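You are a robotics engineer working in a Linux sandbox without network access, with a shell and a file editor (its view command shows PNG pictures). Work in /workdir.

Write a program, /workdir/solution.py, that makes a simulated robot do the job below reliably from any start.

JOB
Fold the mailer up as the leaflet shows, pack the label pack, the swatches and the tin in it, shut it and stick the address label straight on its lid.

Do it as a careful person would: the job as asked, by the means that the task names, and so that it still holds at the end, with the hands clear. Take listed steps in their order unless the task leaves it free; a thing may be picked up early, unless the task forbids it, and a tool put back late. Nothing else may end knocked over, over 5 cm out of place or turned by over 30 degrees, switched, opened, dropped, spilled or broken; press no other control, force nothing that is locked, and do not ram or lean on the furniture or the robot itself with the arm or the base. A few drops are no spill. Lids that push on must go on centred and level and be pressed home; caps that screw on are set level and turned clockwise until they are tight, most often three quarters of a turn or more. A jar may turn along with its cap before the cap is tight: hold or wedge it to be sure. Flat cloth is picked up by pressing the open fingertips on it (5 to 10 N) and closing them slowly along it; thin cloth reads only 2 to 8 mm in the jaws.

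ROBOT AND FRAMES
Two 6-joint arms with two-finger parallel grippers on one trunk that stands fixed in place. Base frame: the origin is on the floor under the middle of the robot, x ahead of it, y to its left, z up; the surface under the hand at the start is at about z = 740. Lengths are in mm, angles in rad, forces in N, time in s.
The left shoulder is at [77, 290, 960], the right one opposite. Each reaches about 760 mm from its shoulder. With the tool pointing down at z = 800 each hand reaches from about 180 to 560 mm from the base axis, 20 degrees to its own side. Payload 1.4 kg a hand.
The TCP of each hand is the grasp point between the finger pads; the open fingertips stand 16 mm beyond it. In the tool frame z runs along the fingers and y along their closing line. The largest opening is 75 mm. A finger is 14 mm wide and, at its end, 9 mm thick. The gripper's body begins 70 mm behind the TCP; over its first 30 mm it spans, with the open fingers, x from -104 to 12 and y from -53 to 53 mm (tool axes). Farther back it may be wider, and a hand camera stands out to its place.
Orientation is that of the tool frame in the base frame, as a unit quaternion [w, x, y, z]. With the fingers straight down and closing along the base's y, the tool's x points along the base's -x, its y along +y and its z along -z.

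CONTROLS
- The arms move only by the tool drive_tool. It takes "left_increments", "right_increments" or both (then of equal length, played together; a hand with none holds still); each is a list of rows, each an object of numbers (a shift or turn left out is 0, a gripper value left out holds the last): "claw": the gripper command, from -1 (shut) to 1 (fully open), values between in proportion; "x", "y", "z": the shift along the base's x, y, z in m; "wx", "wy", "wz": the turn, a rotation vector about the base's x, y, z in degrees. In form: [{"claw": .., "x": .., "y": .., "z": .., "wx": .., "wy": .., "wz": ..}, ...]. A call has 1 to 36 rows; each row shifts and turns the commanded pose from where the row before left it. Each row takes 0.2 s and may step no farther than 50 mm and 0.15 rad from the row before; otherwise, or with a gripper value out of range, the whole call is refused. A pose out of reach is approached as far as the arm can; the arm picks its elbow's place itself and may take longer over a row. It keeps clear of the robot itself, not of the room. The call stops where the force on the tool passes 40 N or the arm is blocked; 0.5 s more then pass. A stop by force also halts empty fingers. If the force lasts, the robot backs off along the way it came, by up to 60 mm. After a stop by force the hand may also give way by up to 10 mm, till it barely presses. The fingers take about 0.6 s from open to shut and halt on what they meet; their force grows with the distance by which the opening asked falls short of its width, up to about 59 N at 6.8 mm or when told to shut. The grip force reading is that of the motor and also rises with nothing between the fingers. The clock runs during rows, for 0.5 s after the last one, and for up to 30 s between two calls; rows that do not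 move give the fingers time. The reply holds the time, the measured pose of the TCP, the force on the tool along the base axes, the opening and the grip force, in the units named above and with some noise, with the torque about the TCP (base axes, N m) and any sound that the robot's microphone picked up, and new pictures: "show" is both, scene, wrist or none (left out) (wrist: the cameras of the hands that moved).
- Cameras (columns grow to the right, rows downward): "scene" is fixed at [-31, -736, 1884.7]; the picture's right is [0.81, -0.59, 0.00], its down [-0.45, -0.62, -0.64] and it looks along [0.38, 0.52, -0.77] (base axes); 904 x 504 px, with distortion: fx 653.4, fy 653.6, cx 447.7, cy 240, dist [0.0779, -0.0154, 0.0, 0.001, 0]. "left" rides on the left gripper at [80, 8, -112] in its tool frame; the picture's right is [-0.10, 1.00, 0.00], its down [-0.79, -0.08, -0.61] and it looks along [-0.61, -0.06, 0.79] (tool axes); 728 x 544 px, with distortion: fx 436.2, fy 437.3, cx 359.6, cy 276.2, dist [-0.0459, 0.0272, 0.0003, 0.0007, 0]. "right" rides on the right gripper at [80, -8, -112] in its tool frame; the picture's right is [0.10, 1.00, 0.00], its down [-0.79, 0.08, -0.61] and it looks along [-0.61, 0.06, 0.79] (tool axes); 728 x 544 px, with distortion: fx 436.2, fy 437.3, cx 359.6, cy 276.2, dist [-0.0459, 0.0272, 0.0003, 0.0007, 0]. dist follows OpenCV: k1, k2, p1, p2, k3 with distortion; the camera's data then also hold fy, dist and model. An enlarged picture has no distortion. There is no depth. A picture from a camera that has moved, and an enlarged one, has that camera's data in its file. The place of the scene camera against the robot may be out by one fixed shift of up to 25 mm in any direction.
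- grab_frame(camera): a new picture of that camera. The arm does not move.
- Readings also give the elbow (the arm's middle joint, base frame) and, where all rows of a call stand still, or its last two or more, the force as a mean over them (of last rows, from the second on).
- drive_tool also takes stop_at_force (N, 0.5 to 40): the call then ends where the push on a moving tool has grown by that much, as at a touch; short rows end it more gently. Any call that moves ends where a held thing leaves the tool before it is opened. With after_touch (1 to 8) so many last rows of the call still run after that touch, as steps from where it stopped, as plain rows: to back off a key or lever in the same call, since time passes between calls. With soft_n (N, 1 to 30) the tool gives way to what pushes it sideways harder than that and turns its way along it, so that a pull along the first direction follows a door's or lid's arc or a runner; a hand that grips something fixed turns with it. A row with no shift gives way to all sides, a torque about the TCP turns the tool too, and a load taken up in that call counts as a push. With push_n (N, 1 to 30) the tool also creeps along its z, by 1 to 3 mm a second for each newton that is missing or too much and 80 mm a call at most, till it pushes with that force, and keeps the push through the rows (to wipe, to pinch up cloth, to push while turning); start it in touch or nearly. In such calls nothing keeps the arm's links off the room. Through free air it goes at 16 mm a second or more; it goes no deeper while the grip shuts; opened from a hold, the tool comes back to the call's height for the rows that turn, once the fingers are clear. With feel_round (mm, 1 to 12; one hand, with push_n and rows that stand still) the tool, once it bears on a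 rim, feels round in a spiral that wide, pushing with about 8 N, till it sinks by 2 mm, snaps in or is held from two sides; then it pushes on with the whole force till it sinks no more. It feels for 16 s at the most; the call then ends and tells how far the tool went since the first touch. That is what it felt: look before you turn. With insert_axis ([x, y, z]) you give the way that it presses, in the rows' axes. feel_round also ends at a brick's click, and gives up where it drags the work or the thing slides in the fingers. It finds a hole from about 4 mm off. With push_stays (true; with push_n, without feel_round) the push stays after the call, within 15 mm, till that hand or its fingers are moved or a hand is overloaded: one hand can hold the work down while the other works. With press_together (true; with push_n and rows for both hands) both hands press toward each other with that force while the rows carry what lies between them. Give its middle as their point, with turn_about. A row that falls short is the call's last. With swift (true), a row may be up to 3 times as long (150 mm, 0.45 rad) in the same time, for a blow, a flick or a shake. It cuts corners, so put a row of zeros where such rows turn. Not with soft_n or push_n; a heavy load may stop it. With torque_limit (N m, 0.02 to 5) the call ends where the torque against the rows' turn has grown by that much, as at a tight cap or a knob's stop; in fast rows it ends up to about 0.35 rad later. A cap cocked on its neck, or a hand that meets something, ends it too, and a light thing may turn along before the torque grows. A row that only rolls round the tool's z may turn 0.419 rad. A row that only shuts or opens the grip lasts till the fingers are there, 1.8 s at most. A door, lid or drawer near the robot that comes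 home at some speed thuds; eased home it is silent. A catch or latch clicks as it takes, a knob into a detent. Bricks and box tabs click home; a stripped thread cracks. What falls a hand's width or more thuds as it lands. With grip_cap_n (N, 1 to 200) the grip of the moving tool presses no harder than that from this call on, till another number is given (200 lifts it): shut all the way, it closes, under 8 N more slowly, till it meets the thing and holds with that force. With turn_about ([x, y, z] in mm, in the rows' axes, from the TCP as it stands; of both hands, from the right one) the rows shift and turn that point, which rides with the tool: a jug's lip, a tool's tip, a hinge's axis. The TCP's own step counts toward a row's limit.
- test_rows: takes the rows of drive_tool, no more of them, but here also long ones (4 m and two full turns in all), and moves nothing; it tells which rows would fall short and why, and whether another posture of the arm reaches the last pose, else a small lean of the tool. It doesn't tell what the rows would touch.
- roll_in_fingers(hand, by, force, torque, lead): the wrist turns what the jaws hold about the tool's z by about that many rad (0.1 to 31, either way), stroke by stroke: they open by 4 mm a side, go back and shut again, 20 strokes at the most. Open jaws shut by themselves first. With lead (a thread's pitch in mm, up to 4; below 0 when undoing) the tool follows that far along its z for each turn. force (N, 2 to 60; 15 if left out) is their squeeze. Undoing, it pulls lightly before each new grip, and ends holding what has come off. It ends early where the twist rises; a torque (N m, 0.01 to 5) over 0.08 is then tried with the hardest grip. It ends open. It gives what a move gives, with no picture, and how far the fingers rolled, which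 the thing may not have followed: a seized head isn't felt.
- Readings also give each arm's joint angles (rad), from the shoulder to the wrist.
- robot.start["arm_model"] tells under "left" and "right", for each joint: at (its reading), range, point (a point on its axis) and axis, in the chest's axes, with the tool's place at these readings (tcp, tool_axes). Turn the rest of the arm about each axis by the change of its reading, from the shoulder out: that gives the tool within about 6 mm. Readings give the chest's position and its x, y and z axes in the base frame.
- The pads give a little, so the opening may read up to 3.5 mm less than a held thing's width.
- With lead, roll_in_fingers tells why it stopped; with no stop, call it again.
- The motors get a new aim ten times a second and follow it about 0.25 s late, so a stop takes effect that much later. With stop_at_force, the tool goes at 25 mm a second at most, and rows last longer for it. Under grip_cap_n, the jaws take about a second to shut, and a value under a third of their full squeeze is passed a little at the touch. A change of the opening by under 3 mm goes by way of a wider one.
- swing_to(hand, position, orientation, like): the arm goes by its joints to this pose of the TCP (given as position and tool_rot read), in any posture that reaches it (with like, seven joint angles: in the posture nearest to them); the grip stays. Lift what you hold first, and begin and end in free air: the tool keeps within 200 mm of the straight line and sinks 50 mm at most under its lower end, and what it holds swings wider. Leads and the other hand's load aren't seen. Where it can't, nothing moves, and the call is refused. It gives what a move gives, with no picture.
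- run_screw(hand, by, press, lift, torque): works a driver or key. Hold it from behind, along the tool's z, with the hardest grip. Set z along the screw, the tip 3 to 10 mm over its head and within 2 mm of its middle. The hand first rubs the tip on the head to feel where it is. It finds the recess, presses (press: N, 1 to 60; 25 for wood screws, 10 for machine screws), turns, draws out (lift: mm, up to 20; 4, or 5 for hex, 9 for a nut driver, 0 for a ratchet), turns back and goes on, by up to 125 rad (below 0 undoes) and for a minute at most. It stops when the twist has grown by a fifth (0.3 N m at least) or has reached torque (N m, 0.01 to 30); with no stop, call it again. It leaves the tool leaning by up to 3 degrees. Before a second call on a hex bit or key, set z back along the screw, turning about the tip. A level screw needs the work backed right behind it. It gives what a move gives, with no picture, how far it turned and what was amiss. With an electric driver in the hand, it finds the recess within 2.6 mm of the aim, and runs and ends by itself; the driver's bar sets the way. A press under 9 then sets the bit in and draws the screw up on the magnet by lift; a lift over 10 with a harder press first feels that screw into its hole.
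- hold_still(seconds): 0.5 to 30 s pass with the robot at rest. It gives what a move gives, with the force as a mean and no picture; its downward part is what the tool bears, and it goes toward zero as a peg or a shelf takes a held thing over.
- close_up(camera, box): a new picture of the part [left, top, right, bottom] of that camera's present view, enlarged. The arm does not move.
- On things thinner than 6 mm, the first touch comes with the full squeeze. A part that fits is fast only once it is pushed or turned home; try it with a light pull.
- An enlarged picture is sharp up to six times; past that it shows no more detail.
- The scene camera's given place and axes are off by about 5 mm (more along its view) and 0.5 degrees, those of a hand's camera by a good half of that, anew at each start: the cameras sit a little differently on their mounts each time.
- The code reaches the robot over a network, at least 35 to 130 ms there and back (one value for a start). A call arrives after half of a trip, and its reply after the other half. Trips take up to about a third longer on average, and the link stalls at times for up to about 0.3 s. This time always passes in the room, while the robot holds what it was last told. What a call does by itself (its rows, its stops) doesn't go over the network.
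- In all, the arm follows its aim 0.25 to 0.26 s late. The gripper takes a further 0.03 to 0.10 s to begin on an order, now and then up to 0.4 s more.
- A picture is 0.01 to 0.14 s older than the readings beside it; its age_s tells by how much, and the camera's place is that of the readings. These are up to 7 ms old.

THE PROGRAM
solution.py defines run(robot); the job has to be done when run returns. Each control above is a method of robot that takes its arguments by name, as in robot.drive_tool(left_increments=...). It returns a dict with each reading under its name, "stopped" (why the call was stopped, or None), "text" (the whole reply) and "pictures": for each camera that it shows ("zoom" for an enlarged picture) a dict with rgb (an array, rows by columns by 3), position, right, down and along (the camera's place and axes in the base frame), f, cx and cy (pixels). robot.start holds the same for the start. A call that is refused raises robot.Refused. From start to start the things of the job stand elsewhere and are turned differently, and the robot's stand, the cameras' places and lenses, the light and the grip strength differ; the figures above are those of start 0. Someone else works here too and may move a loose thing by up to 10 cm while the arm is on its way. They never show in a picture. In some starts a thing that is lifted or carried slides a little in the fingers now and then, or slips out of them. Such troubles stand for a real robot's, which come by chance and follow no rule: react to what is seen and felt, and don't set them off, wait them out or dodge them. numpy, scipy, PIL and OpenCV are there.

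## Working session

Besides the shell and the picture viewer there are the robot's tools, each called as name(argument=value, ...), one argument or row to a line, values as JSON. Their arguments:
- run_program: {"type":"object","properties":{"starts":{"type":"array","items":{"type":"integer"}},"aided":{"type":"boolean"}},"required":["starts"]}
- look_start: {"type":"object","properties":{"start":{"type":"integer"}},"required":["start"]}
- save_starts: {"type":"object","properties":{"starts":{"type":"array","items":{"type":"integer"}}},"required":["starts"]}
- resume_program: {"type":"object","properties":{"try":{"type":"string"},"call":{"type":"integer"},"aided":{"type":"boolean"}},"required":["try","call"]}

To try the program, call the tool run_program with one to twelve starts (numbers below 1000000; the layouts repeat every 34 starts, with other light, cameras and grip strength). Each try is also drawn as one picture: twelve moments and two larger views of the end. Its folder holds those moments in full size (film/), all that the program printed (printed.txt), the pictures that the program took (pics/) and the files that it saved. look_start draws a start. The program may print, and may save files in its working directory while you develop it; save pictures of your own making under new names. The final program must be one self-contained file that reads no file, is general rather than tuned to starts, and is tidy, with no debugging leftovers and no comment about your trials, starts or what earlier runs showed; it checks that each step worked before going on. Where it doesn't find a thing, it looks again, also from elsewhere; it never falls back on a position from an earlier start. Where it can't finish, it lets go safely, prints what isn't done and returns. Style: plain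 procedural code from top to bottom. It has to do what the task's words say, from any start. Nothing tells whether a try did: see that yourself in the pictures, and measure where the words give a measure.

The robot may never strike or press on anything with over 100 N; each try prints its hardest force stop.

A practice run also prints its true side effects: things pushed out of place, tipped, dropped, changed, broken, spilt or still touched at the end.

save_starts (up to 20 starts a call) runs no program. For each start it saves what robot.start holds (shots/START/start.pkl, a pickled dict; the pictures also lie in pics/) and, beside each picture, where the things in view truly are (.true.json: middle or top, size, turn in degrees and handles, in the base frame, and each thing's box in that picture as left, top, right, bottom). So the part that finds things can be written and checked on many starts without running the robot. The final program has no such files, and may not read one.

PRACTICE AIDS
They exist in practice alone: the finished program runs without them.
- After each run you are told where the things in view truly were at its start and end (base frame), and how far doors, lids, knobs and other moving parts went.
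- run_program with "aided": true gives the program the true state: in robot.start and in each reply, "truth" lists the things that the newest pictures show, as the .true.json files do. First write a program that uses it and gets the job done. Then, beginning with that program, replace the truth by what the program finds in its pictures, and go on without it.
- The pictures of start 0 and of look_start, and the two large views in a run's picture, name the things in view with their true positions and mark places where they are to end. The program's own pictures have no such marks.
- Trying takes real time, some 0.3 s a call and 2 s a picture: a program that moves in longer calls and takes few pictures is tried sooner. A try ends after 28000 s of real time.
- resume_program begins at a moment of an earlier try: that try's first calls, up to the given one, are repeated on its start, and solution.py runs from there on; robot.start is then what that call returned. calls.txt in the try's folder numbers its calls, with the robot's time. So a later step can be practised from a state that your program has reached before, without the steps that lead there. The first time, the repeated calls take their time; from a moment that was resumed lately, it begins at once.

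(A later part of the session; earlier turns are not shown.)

```bash
cd /workdir; cat src/f_label.py src/g_main.py src/dev.py src/x19.py src/z_wrap.py
```

```text
# ---------------------------------------------------------------- the address label

LABEL_EDGE = edge_points([np.array([(-30, -52.5), (30, -52.5), (30, 52.5), (-30, 52.5)])], 0, 3)


def fit_label(views, pose, reaches=(24, 16, 10, 6, 4, 3)):
    """Fit the flat label's edges. Gives its pose and the share of the edges that was found."""
    points, directions = LABEL_EDGE
    papers = [np.where(view.hidden, np.nan, cv2.morphologyEx(view.tints["white"] * 255, cv2.MORPH_CLOSE, np.ones((9, 9))))
              for view in views]
    for reach in reaches:
        matches = [find_edges(view, paper, view.camera, carry(pose, points), directions @ pose[:3, :3].T, reach, 18)
                   for view, paper in zip(views, papers)]

        def misses(change):
            places = carry(pose @ flat(*change), points)
            return np.concatenate([((found - project(view.picture, view.camera, places)) * normals).sum(1)[good]
                                   for view, (found, normals, good, _) in zip(views, matches)] + [change / (9, 9, 9, 0.3)])

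        fit = least_squares(misses, np.zeros(4), loss="cauchy", f_scale=reach / 4)
        pose = pose @ flat(*fit.x)
    return pose, np.sum(np.abs(fit.fun[:-4]) < 1.5) / max(60, sum(match[3].sum() for match in matches))


def see_label(job):
    """The label's pose on its feeder, from close by."""
    right, name = job.arms[1], "address label"
    right.opening = 75
    for _ in range(3):
        place, views = job.things[name][:3, 3], []
        heading = wrist_heading(right, place)
        for turned in (95, 60):
            swing(job, right, within_reach(right, lambda lean: [
                hand(place, heading + turned, carry(turn(Z, heading), -lean * X), (-20, 0, 125))])[0])
            views += look(job, right)
        pose, share = fit_label(views, job.things[name])
        LOG('label fit',round(share,2),(inverse(job.things[name])@pose)[:3,3])
        if share > 0.55:
            return pose
        look_from(job, REST, right)
        seek(job, right, name)
    raise Trouble("the address label could not be made out")


def label_grip(label, pitch, roll, depth=11.0):
    """The hand at the label's near end, one finger over it and one under it."""
    return label @ hand((0, depth - LABEL_SIZE[1] / 2, 0), 90 + roll * 90, (pitch - 90) * Y)


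def peel_label(job, label):
    right = job.arms[1]
    back = shift(*label[:3, :3] @ (0, -30, 0))
    grips = [label_grip(label, pitch, roll) for pitch in (28, 34, 40, 46) for roll in (-1, 1)]
    grip = max(grips, key=lambda grip: min(0.15, room_of(right, [back @ grip, grip, shift(z=70) @ grip])))
    right.opening = 26
    swing(job, right, shift(z=70) @ back @ grip)
    move(job, right, back @ grip, within=2)
    move(job, right, point(grip, speed=50), within=1.5, grip_cap_n=200)
    move(job, right, [point(grip, 0), point(grip), point(grip)])
    MARK(job,'gripped',right)
    for length in (45, 70, 100, 150):
        move(job, right, point(shift(*label[:3, :3] @ (0, 0.15 * length, 0.52 * length)) @ grip, speed=30))


def stick_label(job, pitch, roll):
    left, right = job.arms
    far = np.array([20, 55.3, 66])

    def held(slope, lift=0.0, length=95.0, opening=None, back=0.0):
        tip = far + length * direction(-Y, slope) + Z * lift - Y * back
        return placed(job, hand(tip, 90 + roll * 90, (pitch - 90) * Y), opening)

    def dab(along, height=0.0, force=0.0):
        return placed(job, hand((20, along, 65 + (along - 20) * 0.045 + height), 0, (-32, 3, 0)), 0, -force * Z)

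    swing(job, right, held(39, 40).pose)
    move(job, right, held(39, 8), within=1.5)
    MARK(job,'hover',right); LAB(job)
    move(job, right, [held(39, 0), held(36, 0), held(28, 0, 94)], speed=25)
    MARK(job,'touch',right); LAB(job)
    move(job, right, [held(18, 0, 94), held(10, 0, 94.5), held(4, 0, 94.5)], speed=30)
    MARK(job,'down',right); LAB(job)
    go_above(job, left, dab(42).pose, 0, 30)
    for along in (42, 24, 6):
        move(job, left, [dab(along, 8), point(dab(along, 1).pose, speed=25), dab(along, 0, 4), dab(along, 0, 8)])
        if along > 6:
            move(job, left, [dab(along, 0, 2), dab(along, 10)])
    MARK(job,'held',left,right); LAB(job)
    move(job, right, [held(4, 4, 94.5, 12), held(4, 4, 94.5, 12)])
    MARK(job,'open',left,right); LAB(job)
    move(job, right, [held(4, 4, 94.5, 12, 15), held(4, 4, 94.5, 12, 28)], speed=20)
    MARK(job,'away',left,right); LAB(job)
    let_up(job, left)
# ---------------------------------------------------------------- the job

def survey(job):
    """Find the blank, the things and the free room, and learn the arms' errors on the way."""
    for arm in job.arms:
        take_over(job, arm)
    views = [view for place in SURVEY + CLOSE + [REST] for view in look_from(job, place, *job.arms)]
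    if not learn_arms(job, views):
        raise Trouble("the blank was not found")
    for name in THINGS:
        job.things[name] = find_thing(job, views, name)
        if job.things[name] is None:
            raise Trouble(f"the {name} was not found")
    label = job.things["address label"] @ turn(Z, 0)
    if label[:2, 1] @ (label[:2, 3] - job.arms[1].points[0][:2]) < 0:
        job.things["address label"] = label @ turn(Z, 180)
    plan_places(job, views)


def stage_a(job):
    for name in PACKED:
        park(job, name)
    observe(job)
    job.place = job.first
    bring_blank(job, job.first)


def stage_b(job):
    fold(job, "front", 17.5, pinch_front, tries=5)
    fold(job, "front", 70, lay_front)
    if job.angles["front"] < 84:
        observe(job, lay_front(job))
    job.place = job.second
    carry_box(job, job.second, job.bulge)


def stage_c(job):
    for side in (1, -1):
        fold(job, ("inner", side), 17, pinch_side, side, tries=5)
    for side in (1, -1):
        fold(job, ("back ear", side), 19, pinch_back_ear, side, tries=5)
        fold(job, ("back ear", side), 78, lay_back_ear, side)
    for side in (1, -1):
        fold(job, ("front ear", side), 75, fold_front_ear, side)


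def stage_d(job):
    for side in (1, -1):
        work(job, "lock a side wall", lambda: side in job.locked, fold_side, side, far=12, askew=4)


def stage_e(job):
    job.place = flat(np.clip(job.edge + 64, 385, 405), 0, -90)
    settle(job, 15, 4)
    for name in PACKED:
        pack(job, name)
    observe(job)


def stage_f(job):
    exact = dict(far=12, askew=3)
    fold(job, "tuck", 68, fold_tuck, **exact)
    work(job, "crease the wings", lambda: min(job.angles["wing", -1], job.angles["wing", 1]) > 20, crease_wings, **exact)
    fold(job, "lid", 25, lower_wings, **exact)
    fold(job, "lid", 86, push_lid, far=60, askew=15)


def stage_g(job):
    right = job.arms[1]
    shift_shut_box(job, flat(430, -10, -74))
    observe(job, {"lid": 95})
    peel_label(job, see_label(job))
    stick_label(job, 28, -1 if right.pose[:3, 0] @ Y > 0 else 1)
    observe(job, {"lid": 95})
import pickle, time, glob, os
np.set_printoptions(suppress=True, linewidth=220, precision=1)
class Spy:
    def __init__(s, robot, n=0):
        s.r=robot; s.n=n; s.start=robot.start; s.Refused=robot.Refused; s.truth={}; s.last=None; s.t=0; s.pic=0; s.seen=[]; s.fresh=False; s.recent=[]
    def __getattr__(s, k):
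        f=getattr(s.r,k)
        def g(**kw):
            s.n+=1; r=f(**kw); s.last=r; s.t=r.get('time',s.t); s.pic+=bool(r.get('pictures'))
            if r.get('truth') and r.get('pictures'): s.truth={**s.truth,**{t['name'].replace('mailer ',''):t for t in r['truth']}}; s.seen=[t['name'].replace('mailer ','') for t in r['truth']]; s.fresh=True; s.recent=(s.recent if k=='grab_frame' and kw['camera']!='scene' else [])+s.seen
            if k=='drive_tool': s.recent=[]
            for l in r['text'].split('\n'):
                if any(w in l for w in('click','thud','sound','crack','heard','short','stopped')) and not l.startswith('truth'): LOG('   ~',l[:200])
            return r
        return g
SPY=None; DRY=False
def LOG(*a):
    with open('log.txt','a') as f: print(f'[{SPY.n} {SPY.t:.0f}s]',*a,file=f)
SHORT={'front wall':'F','back wall':'B','lid':'L','tuck flap':'T'}
for s_,c_ in(('left','l'),('right','r')):
    for n_,k_ in(('front ear','fe'),('back ear','be'),('outer wall','O'),('wall top','P'),('inner wall','I'),('lid wing','W')): SHORT[s_+' '+n_]=c_+k_
def ANG(job=None):
    t=SPY.truth; o=' '.join(f"{k}{'=' if n in SPY.seen else '~'}{t[n]['now']:.0f}" for n,k in SHORT.items() if n in t and abs(t[n]['now'])>0.6)
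    if 'mailer' in t: o+=f" box={[int(x) for x in t['mailer']['centre']]},{t['mailer']['yaw']:.0f},t{t['mailer']['tilt']}"
    return o
def ST(job,tag,*arms):
    o=''
    for a in arms:
        I=inverse(job.box); p=carry(I@a.pose,TIP*Z); o+=f' {a.name[0]}:tip{p} err{p-carry(I@a.goal,TIP*Z)} F{I[:3,:3]@a.force} w{a.width:.0f}'
    LOG(tag,o,ANG() if getattr(SPY,'fresh',0) is True else ''); SPY.fresh=False
def SNAP(job,tag,cams=('scene',),at=(0,40,30),size=260):
    for c in cams:
        if c=='scene':
            p=job.scene; C=camera_pose(p); P=carry(job.box,at); uv=project(p,C,P); w=size*p['f']/np.linalg.norm(P-C[:3,3])
            b=[max(0,int(uv[0]-w)),max(0,int(uv[1]-w*.56)),min(903,int(uv[0]+w)),min(503,int(uv[1]+w*.56))]
            im=SPY.close_up(camera='scene',box=b)['pictures']['zoom']['rgb']
        else: im=SPY.grab_frame(camera=c)['pictures'][c]['rgb']
        im=im[:,:,::-1].copy(); cv2.putText(im,f'{SPY.n} {tag}',(5,28),0,1,(0,0,255),2); cv2.imwrite(f's{SPY.n:04d}_{tag}_{c}.jpg',im)
def SAVE(job,tag):
    r=job.robot; job.robot=None; rp=job.reply; job.reply=None
    pickle.dump((job,SPY.n),open(f'ck_{tag}.pkl','wb')); job.robot=r; job.reply=rp; LOG('CHECKPOINT',tag,'call',SPY.n)
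def LOAD(robot,path):
    global SPY
    job,n=pickle.load(open(path,'rb')); SPY=job.robot=Spy(robot,n)
    job.clicks=0
    for a in job.arms: a.__dict__.setdefault('touch',TIP*Z); a.resting=0; a.error=np.r_[a.error,np.zeros(len(ERROR_SPREAD)-len(a.error))]; a.friction=FRICTION.copy()
    return job
def NEW(robot):
    global SPY
    SPY=Spy(robot)
    job=SimpleNamespace(robot=SPY,arms=[make_arm(robot.start,n) for n in HANDS],sightings=[],placings=[],clicks=0,locked=[],things={},angles={k:0. for k in PANELS},scene=robot.start['pictures']['scene'])
    take_readings(job,robot.start)
    return job
def TRUE(job):
    t=SPY.truth; m=t['mailer']; P=[];Q=[]
    loc={'front wall':(0,-59),'back wall':(0,59),'left outer wall':(-98.3,0),'right outer wall':(98.3,0)}
    return flat(*m['centre'][:2],m['yaw'])
def SEE(job,*arms):
    job.placings.append(np.array([*job.box[:2,3],yaw_of(job.box)]))
    ok=[note_blank(job,hand_view(job,a)) for a in arms]
    if not DRY: LOG('see',ok,calibrate(job),job.placings[-1],ANG())
_tr=take_readings
def take_readings(job,reply):
    _tr(job,reply)
    with open('rec.pkl','ab') as f:
        for a in job.arms:
            if hasattr(a,'aim') and a.name+'_moment' in reply: pickle.dump((SPY.n,a.name,a.width,a.aim.copy(),a.joints.copy(),a.lag.copy(),a.push.copy(),a.force.copy(),np.array(reply[a.name+'_moment']),a.pose.copy()),f)
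def RESUME(robot,path,n,box=None):
    job=LOAD(robot,path); SPY.n=n
    if not DRY:
        take_readings(job,robot.start)
        for a in job.arms: a.push=np.zeros(3); take_over(job,a); a.opening=a.width
        for a in job.arms:
            if np.abs(difference(a.goal,rest_pose(a))[:3]).max()<25: a.goal=rest_pose(a)
    if box: job.box=flat(*box)
    return job
def TPOSE(job,name,z=TABLE):
    m=SPY.truth[name]; return job.D@flat(*m['centre'][:2],m['yaw'],z)
def TBOX(job):
    if not DRY: job.box=TPOSE(job,'mailer')
TN={'front':'front wall','back':'back wall','lid':'lid','tuck':'tuck flap'}
for s_,w_ in((-1,'left'),(1,'right')):
    for k_,n_ in(('front ear','front ear'),('back ear','back ear'),('outer','outer wall'),('top','wall top'),('inner','inner wall'),('wing','lid wing')): TN[k_,s_]=w_+' '+n_
def TSTATE(job):
    if not hasattr(job,'angles'): job.angles={k:0. for k in TN}
    for k,n in TN.items():
        if n in SPY.truth: job.angles[k]=SPY.truth[n]['now']
    TBOX(job)
MARKS=True; PICS=()
def MARK(job,tag,*arms):
    if not MARKS: return
    if PICS: SNAP(job,str(tag).replace(' ',''),[a.name if c=='hand' else c for c in PICS for a in arms[:1]])
    else: SPY.grab_frame(camera='scene')
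    ST(job,tag,*arms)
def short(k): return k if isinstance(k,str) else ''.join(w[0] for w in k[0].split())+'-+'[k[1]>0]
def CHECK(job,box,angles,share,expected):
    SPY.fresh=False; T=SPY.truth; seen=set(SPY.recent); SPY.recent=[]
    with open('states.pkl','ab') as f: pickle.dump((SPY.n,dict(T),job.D,box,angles,seen),f)
    o=f'==> ({box[0,3]:.0f},{box[1,3]:.0f},{yaw_of(box):.0f}) sh{share:.2f}'
    if 'mailer' in seen:
        d=inverse(TPOSE(job,'mailer'))@box
        if np.abs(d[:2,3]).max()>2.5 or abs(yaw_of(d))>1.4: o+=f' OFF{d[:2,3]} {yaw_of(d):.1f} t{T["mailer"]["tilt"]}'
    for k in FOLDS:
        t=T[TN[k]]['now'] if TN[k] in seen else None; off=t is not None and abs(t-angles[k])>4
        if off or k in(expected or {}) and (len(expected)<9 or abs(angles[k]-job.angles[k])>4): o+=f' {short(k)}:{angles[k]:.0f}'+(f'!{t:.0f}' if off else '')
    LOG(o)
_ob=observe
def observe(job,expected=None):
    global TAG
    TAG=('observe',expected or {},dict(job.angles),job.box.copy())
    if not DRY: _ob(job,expected); TAG=''; return
    free=[a for a in job.arms if not a.push.any()]
    for a in free: a.opening=75
    look_from(job,REST,*free); job.angles.update(expected or {})
    if job.angles['front']==0 and getattr(job,'dry',0): job.box=job.first
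    job.dry=1
_sl=see_label
def see_label(job):
    global TAG,fit_label
    if DRY: fit_label=lambda v,p:(p,1)
    TAG='label'; p=_sl(job); TAG=''
    if 'address label' in SPY.truth and not DRY: d=inverse(TPOSE(job,'address label',815))@p; LOG('label vs truth',d[:3,3],round((yaw_of(d)+90)%180-90,1))
    return p
def ZOOM(job,tag,arm,at,size):
    p=SPY.grab_frame(camera=arm.name)['pictures'][arm.name]; C=arm.pose@lens_of(arm); P=carry(job.box,at); uv=project(p,C,P); w=size*p['f']/np.linalg.norm(P-C[:3,3])
    if DRY: return
    b=[max(0,int(uv[0]-w)),max(0,int(uv[1]-w*.75)),min(727,int(uv[0]+w)),min(543,int(uv[1]+w*.75))]
    im=SPY.close_up(camera=arm.name,box=b)['pictures']['zoom']['rgb'][:,:,::-1].copy(); cv2.putText(im,f'{SPY.n} {tag}',(5,28),0,1,(0,0,255),2); cv2.imwrite(f's{SPY.n:04d}_{tag}.jpg',im)
def LAB(job):
    t=SPY.truth.get('address label')
    if t and not DRY: LOG('   label',carry(inverse(job.box),np.array(t['centre'])+(0,4,0)),round(t['yaw']+.5-yaw_of(job.box),1),t['tilt'],t['foot_top_z'],{k:v for k,v in t.items() if k not in('name','centre','size','yaw','tilt','foot_top_z','box')})
_hv=hand_view
TAG=''
def hand_view(job,arm):
    v=_hv(job,arm)
    if not DRY:
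        p={k:x for k,x in v.picture.items() if k!='rgb'}
        with open('views.pkl','ab') as f:
            pickle.dump(dict(n=SPY.n,tag=TAG,name=arm.name,png=cv2.imencode('.png',v.picture['rgb'])[1],picture=p,truth=dict(SPY.truth),seen=list(SPY.seen),
                arms=[dict(joints=a.joints.copy(),lag=a.lag.copy(),width=a.width,error=a.error.copy()) for a in job.arms],box=getattr(job,'box',None),angles=dict(getattr(job,'angles',{}))),f)
    return v

def BEGIN(robot):
    job=NEW(robot)
    if DRY:
        for a in job.arms: take_over(job,a)
        j=pickle.load(open(os.environ.get('JOB','/workdir/v/job.pkl'),'rb')); job.__dict__.update(j); job.angles={k:0. for k in PANELS}; job.D=np.eye(4); return job
    pickle.dump(dict(robot.start),open('start.pkl','wb'))
    survey(job); m=SPY.truth.get('mailer'); job.D=job.box@inverse(flat(*m['centre'][:2],m['yaw'])) if m else np.eye(4)
    LOG('survey',len(job.sightings),round(calibrate(job),2),'edge',job.edge,'first',job.first[:2,3],round(yaw_of(job.first)),job.bulge,'second',job.second[:2,3],round(yaw_of(job.second)))
    return job
if True:
    _seek=seek
    def seek(job,arm,name): return True if DRY else _seek(job,arm,name)
    _ip=is_packed
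    def is_packed(job,v,name): return True if DRY else _ip(job,v,name)
    _ho=holds
    def holds(arm,name): return True if DRY else _ho(arm,name)
    _ls=lock_side
    def lock_side(job,side): return _ls(job,side) or DRY
def STAGES(job,letters):
    for c in letters:
        globals()['stage_'+c](job); SAVE(job,c)
def stick_label(job,pitch,roll):
    left,right=job.arms
    far = np.array([20, 55.3, 66])
    def held(slope, lift=0.0, length=95.0, opening=None, du=0.0):
        tip = far + length * direction(-Y, slope) + Z * lift + X*du
        return placed(job, hand(tip, 90 + roll * 90, (pitch - 90) * Y), opening)
    def peek(tag):
        global TAG
        TAG=tag; look(job,left); TAG=''; ZOOM(job,tag,left,(20,0,75),75); ST(job,tag,right); LAB(job)
    view=job.box@hand((20,15,70),0,(-28,0,0),(0,0,135))
    left.opening=0
    swing(job, right, held(39, 40).pose)
    move(job, right, held(39, 12), within=1.5)
    swing(job,left,view); peek('hang')
    move(job, right, [held(39, 0), held(36, 0), held(28, 0, 94)], speed=25); peek('touch')
    move(job, right, [held(18, 0, 94), held(10, 0, 94.5), held(5, 0, 94.5)], speed=30,within=2); peek('down')
    move(job, right, held(5, 0, 94.5,None,7), speed=20); peek('aside')
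    move(job, right, held(5, 0, 94.5), speed=20); peek('back')
    def smooth(u,along):
        def at(h,o=None,f=0): return placed(job,hand((u,along,66+along*0.06+h),0,(-30,-3,0)),o,-f*Z)
        move(job,left,[at(10,0),point(at(1).pose,speed=25),at(0,0,4),at(0,0,7),at(0,13,7),at(0,26,7),at(0,38,7),at(0,38,7)])
        ST(job,along,left); LAB(job)
        move(job,left,[at(0,38,2),at(10)])
    go_above(job,left,job.box@hand((20,28,70),0,(-30,-3,0)),0,30)
    for u in (20,41,-1): smooth(u,28)
    left.opening=0
    swing(job,left,job.box@hand((20,-10,70),0,(-52,0,0),(0,0,225))); peek('wiped')
    def off(p,opening,v,z,f=0):
        pose=hand((0,0,0),90+roll*90,(p-90)*Y); n=direction(Y,90-p)
        return placed(job,shift(*np.array([20,v,z])+n*opening/2)@pose,opening,-f*Z)
    move(job,right,[off(28,0,-39,74),off(28,10,-39,74),off(28,10,-39,74)]); peek('open')
    move(job,right,[off(50,10,-39,73),off(75,10,-39,70),off(97,10,-39,67)],speed=80); peek('steep')
    move(job,right,[off(97,10,-39,63,3),off(97,10,-39,63,6)]+[off(97,o,-39-(o-10),63+(o-10)*.12,6) for o in(16,22,28,34)],speed=20); peek('peeled')
    move(job,right,[off(97,34,-63,66,2),off(97,34,-63,90),off(97,34,-63,130)],speed=50); peek('free')
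    swing(job,right,rest_pose(right))
    go_above(job,left,job.box@hand((20,-22,70),0,(-30,-3,0)),0,30)
    for u in (20,41,-1): smooth(u,-22)
    left.opening=0; swing(job,left,view); peek('end')
def run(robot):
    global MARKS
    MARKS=not DRY
    STAGES(BEGIN(robot),'abcdefg')

_run=run
def run(robot):
    import traceback
    try: _run(robot)
    except Exception as e:
        LOG('EXC',repr(e)[:200],[(f.name,f.line[:50]) for f in traceback.extract_tb(e.__traceback__)[1:4]])
        if DRY: raise
        SPY.grab_frame(camera='scene'); LOG(ANG())
```

```bash
cd /workdir; cat tools/dry.py; cat tools/plan.py; cat l3; cat tools/rc.py; ls v | head -50; ls runs | tail -20
```

```text
"""Kinematic dry run of solution.py: reach, joint limits, table and hand-hand clearance."""
import sys,pickle,json,os,copy,numpy as np
from scipy.spatial import cKDTree
s=int(sys.argv[1]) if len(sys.argv)>1 else 7
G={'__name__':'sol'};exec(compile(open('/workdir/solution.py').read(),'solution.py','exec'),G);globals().update({k:v for k,v in G.items() if not k.startswith('__')})
st=pickle.load(open(f'/workdir/shots/{s}/start.pkl','rb'))
st['truth']=json.load(open(f'/workdir/shots/{s}/pics/000_scene.true.json'))['things']
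def cloud(a,q,w):
    T,ax,pt=chain(a,q);P=[]
    for b in gripper_blocks(w):
        for i in range(len(b)):
            for j in range(i): P.append(np.linspace(b[i],b[j],7))
    P=[np.c_[carry(T,np.vstack(P)),np.zeros(sum(map(len,P)))]]
    def cap(p,q,r): P.append(np.c_[np.linspace(p,q,10),np.full(10,r)])
    cap(carry(T,[-44,0,-110]),carry(T,[-44,0,-175]),30);cap(carry(T,[0,0,-120]),carry(T,[80,0,-120]),8);cap(carry(T,[82,0,-120]),carry(T,[83,0,-120]),20)
    wc=carry(T,[-44,0,-167]);o=unit(np.cross(ax[3],unit(pt[3]-wc)));o*=np.sign(o@(pt[4]-wc))
    cap(wc,wc+o*62,35);cap(wc,pt[3],38);cap(pt[3],pt[2]+Z*40,40);cap(pt[2],pt[1],42)
    return np.vstack(P)
FEED=None
if 'JOB' in os.environ: FEED=inverse(pickle.load(open(os.environ['JOB'],'rb'))['things']['address label']@shift(0,30,-75))
class Mock:
    class Refused(Exception): pass
    def __init__(m):
        m.start=st;m.a={h:make_arm(st,h) for h in HANDS};m.q={h:m.a[h].zero.copy() for h in HANDS};m.c={h:m.a[h].zero.copy() for h in HANDS};m.T={h:m.a[h].tool.copy() for h in HANDS};m.w={h:75. for h in HANDS};m.t=0;m.n=0;m.hist=[]
    def rep(m,**k):
        r={'stopped':None,'text':'','time':m.t,'pictures':{}}
        for h in HANDS:
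            T=chain(m.a[h],m.q[h])[0];x,y,z,w=Rotation.from_matrix(T[:3,:3]).as_quat()
            r.update({h+'_position':list(T[:3,3]),h+'_tool_rot':[w,x,y,z],h+'_joint angles':list(np.insert(m.q[h],2,0)),h+'_width':max(m.w[h],2),h+'_wrist_force':[0,0,0],h+'_grasp_force':0,h+'_moment':[0,0,0]})
        r.update(k);return r
    def sync(m):
        job=G.get('DRYJOB')
        if job:
            for a in job.arms: m.q[a.name]=a.joints.copy();m.c[a.name]=a.command.copy();m.T[a.name]=chain(a,a.command)[0];m.w[a.name]=a.opening
            G['DRYJOB']=None
    def swing_to(m,hand,position,orientation): m.sync();m.T[hand]=chain(m.a[hand],m.q[hand])[0];return m.rep()
    def drive_tool(m,**k):
        import traceback;fn='/'.join(f.name for f in traceback.extract_stack() if f.name not in('<module>','run','move','send','g','drive_tool','swing'));m.sync();n=len(k.get('left_increments') or k.get('right_increments'));dm=999;zm=999;lim=''
        for i in range(n):
            for h in HANDS:
                if h+'_increments' in k:
                    r=k[h+'_increments'][i];T=m.T[h];m.T[h]=T=frame(rotation(np.radians([r['wx'],r['wy'],r['wz']]))@T[:3,:3],T[:3,3]+1000*np.array([r['x'],r['y'],r['z']]));m.w[h]=(r['claw']+1)*37.5
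                    m.c[h],e=solve(m.a[h],T,m.c[h]);m.q[h]=np.clip(m.q[h],m.c[h]-FRICTION[1],m.c[h]+FRICTION[0])
                    mg=np.minimum(m.c[h]-m.a[h].limits[:,0],m.a[h].limits[:,1]-m.c[h]);mg[2]=min(m.c[h][2]-0.35,3.05-m.c[h][2])
                    if mg.min()<0.08: lim=f' LIMIT {h} j{mg.argmin()+1} {mg.min():.2f}'
            m.t+=.2
            if i%2==0 or i==n-1:
                A,B=[cloud(m.a[h],m.q[h],m.w[h]) for h in HANDS]
                A2,B2=A[::3],B[::3];D=(np.linalg.norm(A2[:,None,:3]-B2[None,:,:3],axis=2)-A2[:,None,3]-B2[None,:,3]);d=D.min()
                if d<dm: dm=d;ij=np.unravel_index(D.argmin(),D.shape);wh=' '.join(str(np.round(carry(inverse(chain(m.a[h],m.q[h])[0]),C[k,:3])).astype(int)) for h,C,k in zip(HANDS,(A2,B2),ij))
                for h,C in zip(HANDS,(A,B)):
                    body=np.linalg.norm(C[:,:3]-chain(m.a[h],m.q[h])[0][:3,3],axis=1)>50
                    zm=min(zm,(C[body,2]-C[body,3]).min()-740)
                    pl=((C[:,0]-C[:,3]<140)&(C[:,2]-C[:,3]<905)&(C[:,2]+C[:,3]>850))[:-10]
                    if pl.any(): lim+=' PLATE'
                    if FEED is not None and 'peel' not in fn:
                        Q=np.abs(carry(FEED,C[:,:3]))-(60,59,75); g=(np.linalg.norm(np.maximum(Q,0),axis=1)-C[:,3]).min()
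                        if g<12: lim=f' FEEDER {h} {g:.0f}'
        m.t+=.6
        if dm<24 or (zm<8 and 'pinch_up' not in fn) or lim: G['LOG'](f'!! {fn} hands {dm:.0f} {wh if dm<24 else str()} table {zm:.0f}{lim[:30]}')
        return m.rep()
    def hold_still(m,**k): return m.rep()
    def grab_frame(m,camera): return {'text':'','pictures':{camera:dict(st['pictures'][camera],rgb=st['pictures'][camera]['rgb']*0)}}
    def close_up(m,camera,box): return {'text':'','pictures':{'zoom':dict(st['pictures'][camera],rgb=st['pictures'][camera]['rgb']*0)}}
os.makedirs('/tmp/dry',exist_ok=True);os.chdir('/tmp/dry');os.system('rm -f /tmp/dry/*')
_L=G['LOAD']
def L2(robot,path):
    job=_L(robot,path);G['DRYJOB']=job;robot.a={a.name:a for a in job.arms};robot.sync();return job
G['LOAD']=L2;G['DRY']=True;G['STIFFNESS']=STIFFNESS*1e6
m=Mock()
try: G['run'](m)
finally:
    os.system("grep '!!' log.txt | cut -c1-150 | tail -30; tail -1 log.txt | cut -c1-60");print('time',round(m.t))
exec(open('/workdir/tools/views.py').read())
ims=[]
for run in sys.argv[1:]:
    job=mkjob(run); job.angles={}; job.things={}; V=[mkview(job,r) for r in records(run)[:22]]
    ck=f'/workdir/v/cal_{run}.pkl'
    if os.path.exists(ck):
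        job.box,E,job.things=pickle.load(open(ck,'rb'))
        for a,e in zip(job.arms,E): a.error=e
        for v in V: v.camera=camera_of(v)
    else:
        learn_arms(job,V); job.things={n:find_thing(job,V,n) for n in THINGS}; pickle.dump((job.box,[a.error for a in job.arms],job.things),open(ck,'wb'))
    L=job.things['address label']
    if L[:2,1]@(L[:2,3]-job.arms[1].points[0][:2])<0: job.things['address label']=L@turn(Z,180)
    t=time.time(); plan_places(job,V); t=time.time()-t
    pickle.dump({k:v for k,v in job.__dict__.items() if k not in('robot','arms','sightings')},open(f'/workdir/v/job{run.split("start")[1]}.pkl','wb'))
    im=np.full((*job.swept.shape,3),200,np.uint8); im[job.swept<0]=(240,220,150); im[job.clearance<0]=(90,90,90); im[(job.swept<0)&(job.clearance<0)]=(255,0,0); im[job.edge//STEP]=(0,0,255)
    for P,c in((job.box,(0,0,0)),(job.first,(0,150,0)),(job.second,(200,0,200))): cv2.polylines(im,[plan_cell(carry(P,np.c_[OUTLINE,OUTLINE[:,0]*0]),STEP)],True,c,1)
    o=''
    for n,w in PACKED.items():
        a=job.arms[w.hand]; p=job.things[n][:3,3]; sp=parking_spot(job,a,n); cv2.circle(im,tuple(map(int,plan_cell(p,STEP))),8,(0,0,0),1)
        ok=value_at(job.swept,p)>min(62,value_at(job.swept,sp)-12) and grasp_for(job,a,n,[w.lean])[0] is not None
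        if not ok: o+=f' {n[0]}:{value_at(job.swept,p):.0f}->{value_at(job.swept,sp):.0f} lean {grasp_for(job,a,n,(0,15,28,38,45))[1]}'; job.things[n]=flat(*sp[:2],0); cv2.circle(im,tuple(map(int,plan_cell(sp,STEP))),8,(0,120,255),2)
    print(run,f'{t:.1f}s edge',job.edge,'first',job.first[:2,3],round(yaw_of(job.first)),job.bulge,'second',job.second[:2,3],round(yaw_of(job.second)),o)
    im=im[::-1,::-1].copy(); cv2.putText(im,run[9:],(3,15),0,.5,(255,255,255),2); ims.append(im)
sheet(ims,min(len(ims),3),(450,289))
#!/bin/bash
# l3 [lines] [width] [run]
cd /workdir; d=$(ls -d runs/${3:-}*/ | sort | tail -1); cat $d/log.txt | sed -E 's/[a-zA-Z]+~-?[0-9]+ //g; s/ +/ /g; s/\[ /[/g; s/[lr][fb]e=(8[7-9]|9[0-3]) //g; s/[lr]W=-?[0-3] //g; s/T=-?1 //; s/[lr][OPI]=(8[4-9]|9[0-5]) //g; s/([0-9])\.[0-9]?([] ])/\1\2/g; s/, 74[12]\]/]/; s/,t0//; s/; the commanded pose.*//' | cut -c1-${2:-190} | tail -${1:-40}
"""rc.py RUN FROM TO [hand]: tip place, error and force in the box frame of the last observation"""
exec(open('/workdir/tools/views.py').read())
def every(p):
    f=open(p,'rb')
    try:
        while 1: yield pickle.load(f)
    except EOFError: return
run=glob.glob(f'/workdir/runs/{sys.argv[1]}*')[0]; a,b=map(int,sys.argv[2:4])
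S=[s for s in every(run+'/states.pkl') if s[0]<=a] if os.path.exists(run+'/states.pkl') else []
if S: I=inverse(S[-1][3])
else: I=inverse(flat(*eval(os.environ['BOX'])))
rows={}
for n,name,cmd,aim,q,lag,push,F,M,P in every(run+'/rec.pkl'):
    if a<=n<=b and (len(sys.argv)<5 or name[0]==sys.argv[4]): rows.setdefault(n,{})[name]=f'{name[0]} tip{carry(I@P,TIP*Z).round().astype(int)} push{(I[:3,:3]@push).round().astype(int)} F{(I[:3,:3]@F).round().astype(int)} w{cmd:.1f}'
for n,r in rows.items(): print(n,'  '.join(r.values()))
a.png
b.png
cal_079_start30.pkl
cal_080_start10.pkl
cal_080_start12.pkl
cal_080_start13.pkl
cal_080_start22.pkl
cal_080_start4.pkl
job10.pkl
job12.pkl
job13.pkl
job22.pkl
job30.pkl
job4.pkl
rect.png
res.pkl
sc0.png
sc12.png
sc18.png
sc24.png
sc30.png
sc6.png
078_start3
078_start30
078_start4
078_start9
079_start30
080_start10
080_start12
080_start13
080_start22
080_start4
081_start22
082_start22
083_start22
084_start22
085_start22
086_start22
087_start22
088_start12
088_start30
088_start4
```

```bash
cd /workdir; cp -r src src_ctx11a; export OMP_NUM_THREADS=1; python3 -W ignore tools/plan.py 079_start30 080_start4 080_start12 080_start22 080_start10 080_start13; ./mk x19.py; for n in 30 4; do (JOB=/workdir/v/job$n.pkl python3 -W ignore tools/dry.py $n 2>&1 | grep -E '!!|EXC|time|rror' | tail -20); done
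```

```text
079_start30 2.0s edge 192 first [400.  35.] 0 0 second [375.  70.] -100  l:208->186 lean 0
080_start4 1.6s edge 248 first [400.  85.] 180 0 second [365.  70.] -100  s:60->87 lean 0
080_start12 1.7s edge 288 first [400. -25.] 0 25 second [385. -40.] -94  l:-87->79 lean 0 s:-20->64 lean 0
080_start22 1.8s edge 296 first [400.  25.] 180 0 second [385. -20.] -94  l:-28->113 lean 0 s:47->88 lean 0 t:44->86 lean 0
080_start10 1.7s edge 196 first [400.  25.] 180 0 second [365. -30.] -94  l:47->86 lean 0 s:-54->88 lean 0 t:38->88 lean 15
080_start13 1.8s edge 240 first [385.  45.] 180 0 second [365.  50.] -94  l:30->86 lean 0 t:-24->80 lean 15
[233 363s] !! STAGES/stage_d/work/fold_side/roll_side/approach_edge hands 267  table 48 FEEDER right 11
[234 365s] !! STAGES/stage_d/work/fold_side/roll_side hands 84  table 49 FEEDER right 9
time 690
[234 361s] !! STAGES/stage_d/work/fold_side/roll_side/approach_edge hands 268  table 48 FEEDER right 11
[235 362s] !! STAGES/stage_d/work/fold_side/roll_side hands 84  table 49 FEEDER right 10
time 683
```

run_program(
  starts=[4,12,30,22],
  aided=true,
)

```text
start 4: the program ran to its end; ended at 1128 s after 722 calls; force stops 0; side effects: none; picture: runs/089_start4/film.png
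truly, at the start (base frame, mm): mailer middle [426.0, 74.0, 741.0], turned 145.0 degrees; label pack middle [492.0, 424.0, 748.0], turned -172.0 degrees; mailer inside top [424.0, 71.0, 743.0], turned 145.0 degrees; swatches middle [351.0, 368.0, 748.0], turned -142.0 degrees; tin middle [315.0, -333.0, 748.0], turned -29.0 degrees; address label middle [476.0, -306.0, 815.0], turned -66.0 degrees; mailer right front ear middle [379.0, 217.0, 741.0], turned to -0.0 degrees (shut 90.0, open 0.0); mailer right wall top middle [291.0, 169.0, 741.0], turned to -0.0 degrees (shut 90.0, open 0.0); mailer right inner wall middle [263.0, 189.0, 741.0], turned to 0.0 degrees (shut 90.0, open 0.0); mailer right outer wall middle [320.0, 149.0, 741.0], turned to -0.0 degrees (shut 90.0, open 0.0); mailer right back ear middle [276.0, 71.0, 741.0], turned to 0.0 degrees (shut 90.0, open 0.0); mailer front wall middle [478.0, 148.0, 741.0], turned to 0.0 degrees (shut 90.0, open 0.0); label feeder middle [503.0, -294.0, 777.0], turned -66.0 degrees; mailer back wall middle [374.0, 0.0, 741.0], turned to -0.0 degrees (shut 90.0, open 0.0); mailer right lid wing middle [232.0, -10.0, 741.0], turned to 0.0 degrees (shut 90.0, open 0.0); mailer left front ear middle [577.0, 77.0, 741.0], turned to -0.0 degrees (shut 90.0, open 0.0)
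truly, at the end (base frame, mm): mailer middle [402.0, 4.0, 741.0], turned -82.0 degrees; swatches middle [398.0, 1.0, 751.0], turned -171.0 degrees; address label middle [405.0, -20.0, 809.0], turned -83.0 degrees; label feeder middle [503.0, -294.0, 777.0], turned -66.0 degrees; mailer left wall top middle [390.0, 98.0, 805.0], turned to 79.5 degrees (shut 90.0, open 0.0); mailer right wall top middle [415.0, -90.0, 805.0], turned to 81.0 degrees (shut 90.0, open 0.0); mailer left outer wall middle [389.0, 102.0, 773.0], turned to 89.7 degrees (shut 90.0, open 0.0); mailer left lid wing middle [390.0, 91.0, 784.0], turned to 88.9 degrees (shut 90.0, open 0.0); mailer left inner wall middle [390.0, 95.0, 775.0], turned to 99.8 degrees (shut 90.0, open 0.0); mailer right outer wall middle [415.0, -94.0, 773.0], turned to 89.6 degrees (shut 90.0, open 0.0); mailer right lid wing middle [413.0, -83.0, 784.0], turned to 88.9 degrees (shut 90.0, open 0.0); mailer right inner wall middle [414.0, -87.0, 775.0], turned to 98.3 degrees (shut 90.0, open 0.0); mailer right back ear middle [447.0, -86.0, 772.0], turned to 89.5 degrees (shut 90.0, open 0.0); mailer lid middle [403.0, 4.0, 807.0], turned to 86.9 degrees (shut 90.0, open 0.0); mailer tuck flap middle [322.0, -7.0, 797.0], turned to 30.7 degrees (shut 90.0, open 0.0); mailer front wall middle [344.0, -4.0, 773.0], turned to 90.7 degrees (shut 90.0, open 0.0)
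truly, parts that move: mailer right front ear turns from 90 (shut) to 0 (open) degrees: -0 at the start, -66.2 to 166.4 on the way, 89.5 at the end; mailer right wall top turns from 90 (shut) to 0 (open) degrees: -0 at the start, -0.3 to 84.8 on the way, 81 at the end; mailer right inner wall turns from 90 (shut) to 0 (open) degrees: 0 at the start, 0 to 136.1 on the way, 98.3 at the end; mailer right outer wall turns from 90 (shut) to 0 (open) degrees: -0 at the start, -0.2 to 90.5 on the way, 89.6 at the end; mailer right back ear turns from 90 (shut) to 0 (open) degrees: 0 at the start, 0 to 172 on the way, 89.5 at the end; mailer front wall turns from 90 (shut) to 0 (open) degrees: 0 at the start, 0 to 157.5 on the way, 90.7 at the end; mailer back wall turns from 90 (shut) to 0 (open) degrees: -0 at the start, -0.1 to 92.3 on the way, 90.3 at the end; mailer right lid wing turns from 90 (shut) to 0 (open) degrees: 0 at the start, -3.7 to 95.7 on the way, 88.9 at the end

start 12: the program ran to its end; ended at 1199 s after 734 calls; force stops 1, the hardest at 40 N; side effects: none; picture: runs/089_start12/film.png
truly, at the start (base frame, mm): mailer middle [469.0, -168.0, 741.0], turned 42.0 degrees; label pack middle [487.0, 153.0, 748.0], turned 107.0 degrees; mailer inside top [466.0, -165.0, 743.0], turned 42.0 degrees; swatches middle [380.0, 249.0, 748.0], turned -143.0 degrees; tin middle [466.0, -524.0, 748.0], turned -5.0 degrees; address label middle [640.0, -390.0, 815.0], turned -70.0 degrees; mailer tuck flap middle [291.0, 27.0, 741.0], turned to -0.0 degrees (shut 90.0, open 0.0); mailer lid middle [348.0, -36.0, 741.0], turned to -0.0 degrees (shut 90.0, open 0.0); mailer left lid wing middle [266.0, -109.0, 741.0], turned to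 0.0 degrees (shut 90.0, open 0.0); mailer right lid wing middle [429.0, 39.0, 741.0], turned to 0.0 degrees (shut 90.0, open 0.0); mailer back wall middle [408.0, -101.0, 741.0], turned to -0.0 degrees (shut 90.0, open 0.0); mailer left back ear middle [319.0, -184.0, 741.0], turned to 0.0 degrees (shut 90.0, open 0.0); mailer right back ear middle [499.0, -21.0, 741.0], turned to 0.0 degrees (shut 90.0, open 0.0); mailer left inner wall middle [322.0, -302.0, 741.0], turned to 0.0 degrees (shut 90.0, open 0.0); mailer left outer wall middle [373.0, -256.0, 741.0], turned to -0.0 degrees (shut 90.0, open 0.0); mailer right outer wall middle [565.0, -81.0, 741.0], turned to -0.0 degrees (shut 90.0, open 0.0)
truly, at the end (base frame, mm): mailer middle [437.0, -15.0, 741.0], turned -77.0 degrees; address label middle [441.0, -42.0, 803.0], turned -78.0 degrees; mailer right wall top middle [458.0, -108.0, 805.0], turned to 82.4 degrees (shut 90.0, open 0.0); mailer left wall top middle [415.0, 77.0, 805.0], turned to 81.5 degrees (shut 90.0, open 0.0); mailer right front ear middle [426.0, -116.0, 772.0], turned to 89.5 degrees (shut 90.0, open 0.0); mailer right outer wall middle [459.0, -111.0, 773.0], turned to 89.6 degrees (shut 90.0, open 0.0); mailer left outer wall middle [414.0, 81.0, 773.0], turned to 89.6 degrees (shut 90.0, open 0.0); mailer right inner wall middle [457.0, -105.0, 774.0], turned to 97.7 degrees (shut 90.0, open 0.0); mailer right lid wing middle [463.0, -99.0, 779.0], turned to 88.2 degrees (shut 90.0, open 0.0); mailer left inner wall middle [416.0, 74.0, 775.0], turned to 97.8 degrees (shut 90.0, open 0.0); mailer left back ear middle [449.0, 85.0, 774.0], turned to 89.5 degrees (shut 90.0, open 0.0); mailer right back ear middle [492.0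, -100.0, 774.0], turned to 89.5 degrees (shut 90.0, open 0.0); mailer front wall middle [379.0, -29.0, 773.0], turned to 88.9 degrees (shut 90.0, open 0.0); mailer tuck flap middle [385.0, -27.0, 772.0], turned to 82.3 degrees (shut 90.0, open 0.0); mailer lid middle [443.0, -14.0, 802.0], turned to 96.7 degrees (shut 90.0, open 0.0); mailer back wall middle [496.0, -1.0, 773.0], turned to 85.6 degrees (shut 90.0, open 0.0)
truly, parts that move: mailer tuck flap turns from 90 (shut) to 0 (open) degrees: -0 at the start, -0 to 143.5 on the way, 82.3 at the end; mailer lid turns from 90 (shut) to 0 (open) degrees: -0 at the start, -10.8 to 98.6 on the way, 96.7 at the end; mailer left lid wing turns from 90 (shut) to 0 (open) degrees: 0 at the start, -4.6 to 96.7 on the way, 89 at the end; mailer right lid wing turns from 90 (shut) to 0 (open) degrees: 0 at the start, -3.5 to 88.8 on the way, 88.2 at the end; mailer back wall turns from 90 (shut) to 0 (open) degrees: -0 at the start, -0.1 to 92.3 on the way, 85.6 at the end; mailer left back ear turns from 90 (shut) to 0 (open) degrees: 0 at the start, 0 to 172 on the way, 89.5 at the end; mailer right back ear turns from 90 (shut) to 0 (open) degrees: 0 at the start, 0 to 172 on the way, 89.5 at the end; mailer left inner wall turns from 90 (shut) to 0 (open) degrees: 0 at the start, -0.4 to 128.6 on the way, 97.8 at the end

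start 30: the program ran to its end; ended at 1031 s after 649 calls; force stops 3, the hardest at 40 N; side effects: none; picture: runs/089_start30/film.png
truly, at the start (base frame, mm): mailer middle [466.0, -32.0, 741.0], turned 9.0 degrees; label pack middle [253.0, 518.0, 748.0], turned 10.0 degrees; mailer inside top [465.0, -28.0, 743.0], turned 9.0 degrees; swatches middle [242.0, 392.0, 748.0], turned -77.0 degrees; tin middle [322.0, -301.0, 748.0], turned 101.0 degrees; address label middle [476.0, -290.0, 815.0], turned -90.0 degrees; mailer left lid wing middle [330.0, 130.0, 741.0], turned to 0.0 degrees (shut 90.0, open 0.0); mailer tuck flap middle [427.0, 230.0, 741.0], turned to -0.0 degrees (shut 90.0, open 0.0); mailer lid middle [439.0, 146.0, 741.0], turned to -0.0 degrees (shut 90.0, open 0.0); mailer left front ear middle [359.0, -138.0, 741.0], turned to -0.0 degrees (shut 90.0, open 0.0); mailer left wall top middle [303.0, -56.0, 741.0], turned to 0.0 degrees (shut 90.0, open 0.0); mailer left inner wall middle [269.0, -61.0, 741.0], turned to 0.0 degrees (shut 90.0, open 0.0); mailer left outer wall middle [337.0, -51.0, 741.0], turned to -0.0 degrees (shut 90.0, open 0.0); mailer left back ear middle [333.0, 38.0, 741.0], turned to 0.0 degrees (shut 90.0, open 0.0); mailer back wall middle [453.0, 58.0, 741.0], turned to -0.0 degrees (shut 90.0, open 0.0); mailer front wall middle [479.0, -121.0, 741.0], turned to 0.0 degrees (shut 90.0, open 0.0)
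truly, at the end (base frame, mm): mailer middle [389.0, 6.0, 741.0], turned -91.0 degrees; label pack middle [386.0, 47.0, 751.0], turned -1.0 degrees; swatches middle [242.0, 392.0, 748.0], turned -77.0 degrees; tin middle [322.0, -301.0, 748.0], turned 101.0 degrees; address label middle [476.0, -290.0, 815.0], turned -90.0 degrees; mailer right lid wing middle [459.0, -105.0, 862.0], turned to -1.2 degrees (shut 90.0, open 0.0); label feeder middle [506.0, -290.0, 777.0], turned -90.0 degrees; mailer right wall top middle [387.0, -89.0, 805.0], turned to 83.8 degrees (shut 90.0, open 0.0); mailer right outer wall middle [387.0, -92.0, 773.0], turned to 89.6 degrees (shut 90.0, open 0.0); mailer right inner wall middle [387.0, -85.0, 774.0], turned to 95.5 degrees (shut 90.0, open 0.0); mailer right back ear middle [423.0, -89.0, 774.0], turned to 89.5 degrees (shut 90.0, open 0.0); mailer left wall top middle [390.0, 102.0, 805.0], turned to 82.6 degrees (shut 90.0, open 0.0); mailer tuck flap middle [470.0, 5.0, 946.0], turned to 0.3 degrees (shut 90.0, open 0.0); mailer left outer wall middle [390.0, 105.0, 773.0], turned to 89.6 degrees (shut 90.0, open 0.0); mailer left inner wall middle [390.0, 98.0, 774.0], turned to 96.7 degrees (shut 90.0, open 0.0); mailer lid middle [461.0, 5.0, 861.0], turned to 0.0 degrees (shut 90.0, open 0.0)
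truly, parts that move: mailer left lid wing turns from 90 (shut) to 0 (open) degrees: 0 at the start, -2.5 to 0.9 on the way, 0.9 at the end; mailer tuck flap turns from 90 (shut) to 0 (open) degrees: -0 at the start, -0 to 0.5 on the way, 0.3 at the end; mailer lid turns from 90 (shut) to 0 (open) degrees: -0 at the start, -8.4 to 0.1 on the way, 0 at the end; mailer left front ear turns from 90 (shut) to 0 (open) degrees: -0 at the start, -64.3 to 172 on the way, 89.5 at the end; mailer left wall top turns from 90 (shut) to 0 (open) degrees: 0 at the start, 0 to 83.8 on the way, 82.6 at the end; mailer left inner wall turns from 90 (shut) to 0 (open) degrees: 0 at the start, -0.3 to 127.3 on the way, 96.7 at the end; mailer left outer wall turns from 90 (shut) to 0 (open) degrees: -0 at the start, -0.2 to 90.4 on the way, 89.6 at the end; mailer left back ear turns from 90 (shut) to 0 (open) degrees: 0 at the start, 0 to 172 on the way, 89.5 at the end

start 22: the program ran to its end; ended at 951 s after 570 calls; force stops 0; side effects: none; picture: runs/089_start22/film.png
truly, at the start (base frame, mm): mailer middle [446.0, -28.0, 741.0], turned 153.0 degrees; label pack middle [492.0, 183.0, 748.0], turned -113.0 degrees; mailer inside top [445.0, -32.0, 743.0], turned 153.0 degrees; swatches middle [419.0, 288.0, 748.0], turned 114.0 degrees; tin middle [391.0, -359.0, 748.0], turned -179.0 degrees; address label middle [551.0, -434.0, 815.0], turned -93.0 degrees; mailer right lid wing middle [265.0, -137.0, 741.0], turned to 0.0 degrees (shut 90.0, open 0.0); mailer lid middle [364.0, -187.0, 741.0], turned to -0.0 degrees (shut 90.0, open 0.0); mailer tuck flap middle [324.0, -263.0, 741.0], turned to -0.0 degrees (shut 90.0, open 0.0);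 mailer right back ear middle [298.0, -51.0, 741.0], turned to 0.0 degrees (shut 90.0, open 0.0); mailer back wall middle [405.0, -109.0, 741.0], turned to -0.0 degrees (shut 90.0, open 0.0); mailer left lid wing middle [461.0, -239.0, 741.0], turned to 0.0 degrees (shut 90.0, open 0.0); mailer right outer wall middle [331.0, 32.0, 741.0], turned to -0.0 degrees (shut 90.0, open 0.0); mailer right wall top middle [300.0, 48.0, 741.0], turned to -0.0 degrees (shut 90.0, open 0.0); mailer left back ear middle [513.0, -163.0, 741.0], turned to 0.0 degrees (shut 90.0, open 0.0); mailer right inner wall middle [270.0, 64.0, 741.0], turned to -0.0 degrees (shut 90.0, open 0.0)
truly, at the end (base frame, mm): mailer middle [384.0, 4.0, 741.0], turned -92.0 degrees; label pack middle [385.0, 60.0, 751.0], turned 173.0 degrees; mailer inside top [388.0, 4.0, 743.0], turned -92.0 degrees; swatches middle [381.0, 0.0, 751.0], turned 179.0 degrees; tin middle [385.0, -58.0, 751.0], turned -151.0 degrees; address label middle [551.0, -434.0, 815.0], turned -93.0 degrees; mailer right lid wing middle [440.0, -105.0, 863.0], turned to 33.4 degrees (shut 90.0, open 0.0); mailer left lid wing middle [447.0, 107.0, 864.0], turned to 36.1 degrees (shut 90.0, open 0.0); mailer left wall top middle [388.0, 99.0, 805.0], turned to 84.9 degrees (shut 90.0, open 0.0); mailer right wall top middle [381.0, -91.0, 805.0], turned to 88.8 degrees (shut 90.0, open 0.0); mailer left outer wall middle [388.0, 102.0, 773.0], turned to 89.6 degrees (shut 90.0, open 0.0); mailer right outer wall middle [381.0, -95.0, 773.0], turned to 89.5 degrees (shut 90.0, open 0.0); mailer left inner wall middle [387.0, 95.0, 774.0], turned to 94.4 degrees (shut 90.0, open 0.0); mailer right inner wall middle [381.0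, -88.0, 774.0], turned to 90.6 degrees (shut 90.0, open 0.0); mailer left back ear middle [424.0, 98.0, 774.0], turned to 89.5 degrees (shut 90.0, open 0.0); mailer right back ear middle [417.0, -93.0, 774.0], turned to 89.5 degrees (shut 90.0, open 0.0)
truly, parts that move: mailer right lid wing turns from 90 (shut) to 0 (open) degrees: 0 at the start, -3.9 to 69.7 on the way, 33.4 at the end; mailer lid turns from 90 (shut) to 0 (open) degrees: -0 at the start, -10.8 to 7.8 on the way, -1.1 at the end; mailer tuck flap turns from 90 (shut) to 0 (open) degrees: -0 at the start, -0 to 143.1 on the way, 65.3 at the end; mailer right back ear turns from 90 (shut) to 0 (open) degrees: 0 at the start, 0 to 172 on the way, 89.5 at the end; mailer back wall turns from 90 (shut) to 0 (open) degrees: -0 at the start, -0.1 to 92.3 on the way, 84.1 at the end; mailer left lid wing turns from 90 (shut) to 0 (open) degrees: 0 at the start, -4.2 to 74.3 on the way, 36.1 at the end; mailer right outer wall turns from 90 (shut) to 0 (open) degrees: -0 at the start, -0.2 to 90.5 on the way, 89.5 at the end; mailer right wall top turns from 90 (shut) to 0 (open) degrees: -0 at the start, -0.8 to 88.9 on the way, 88.8 at the end
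```

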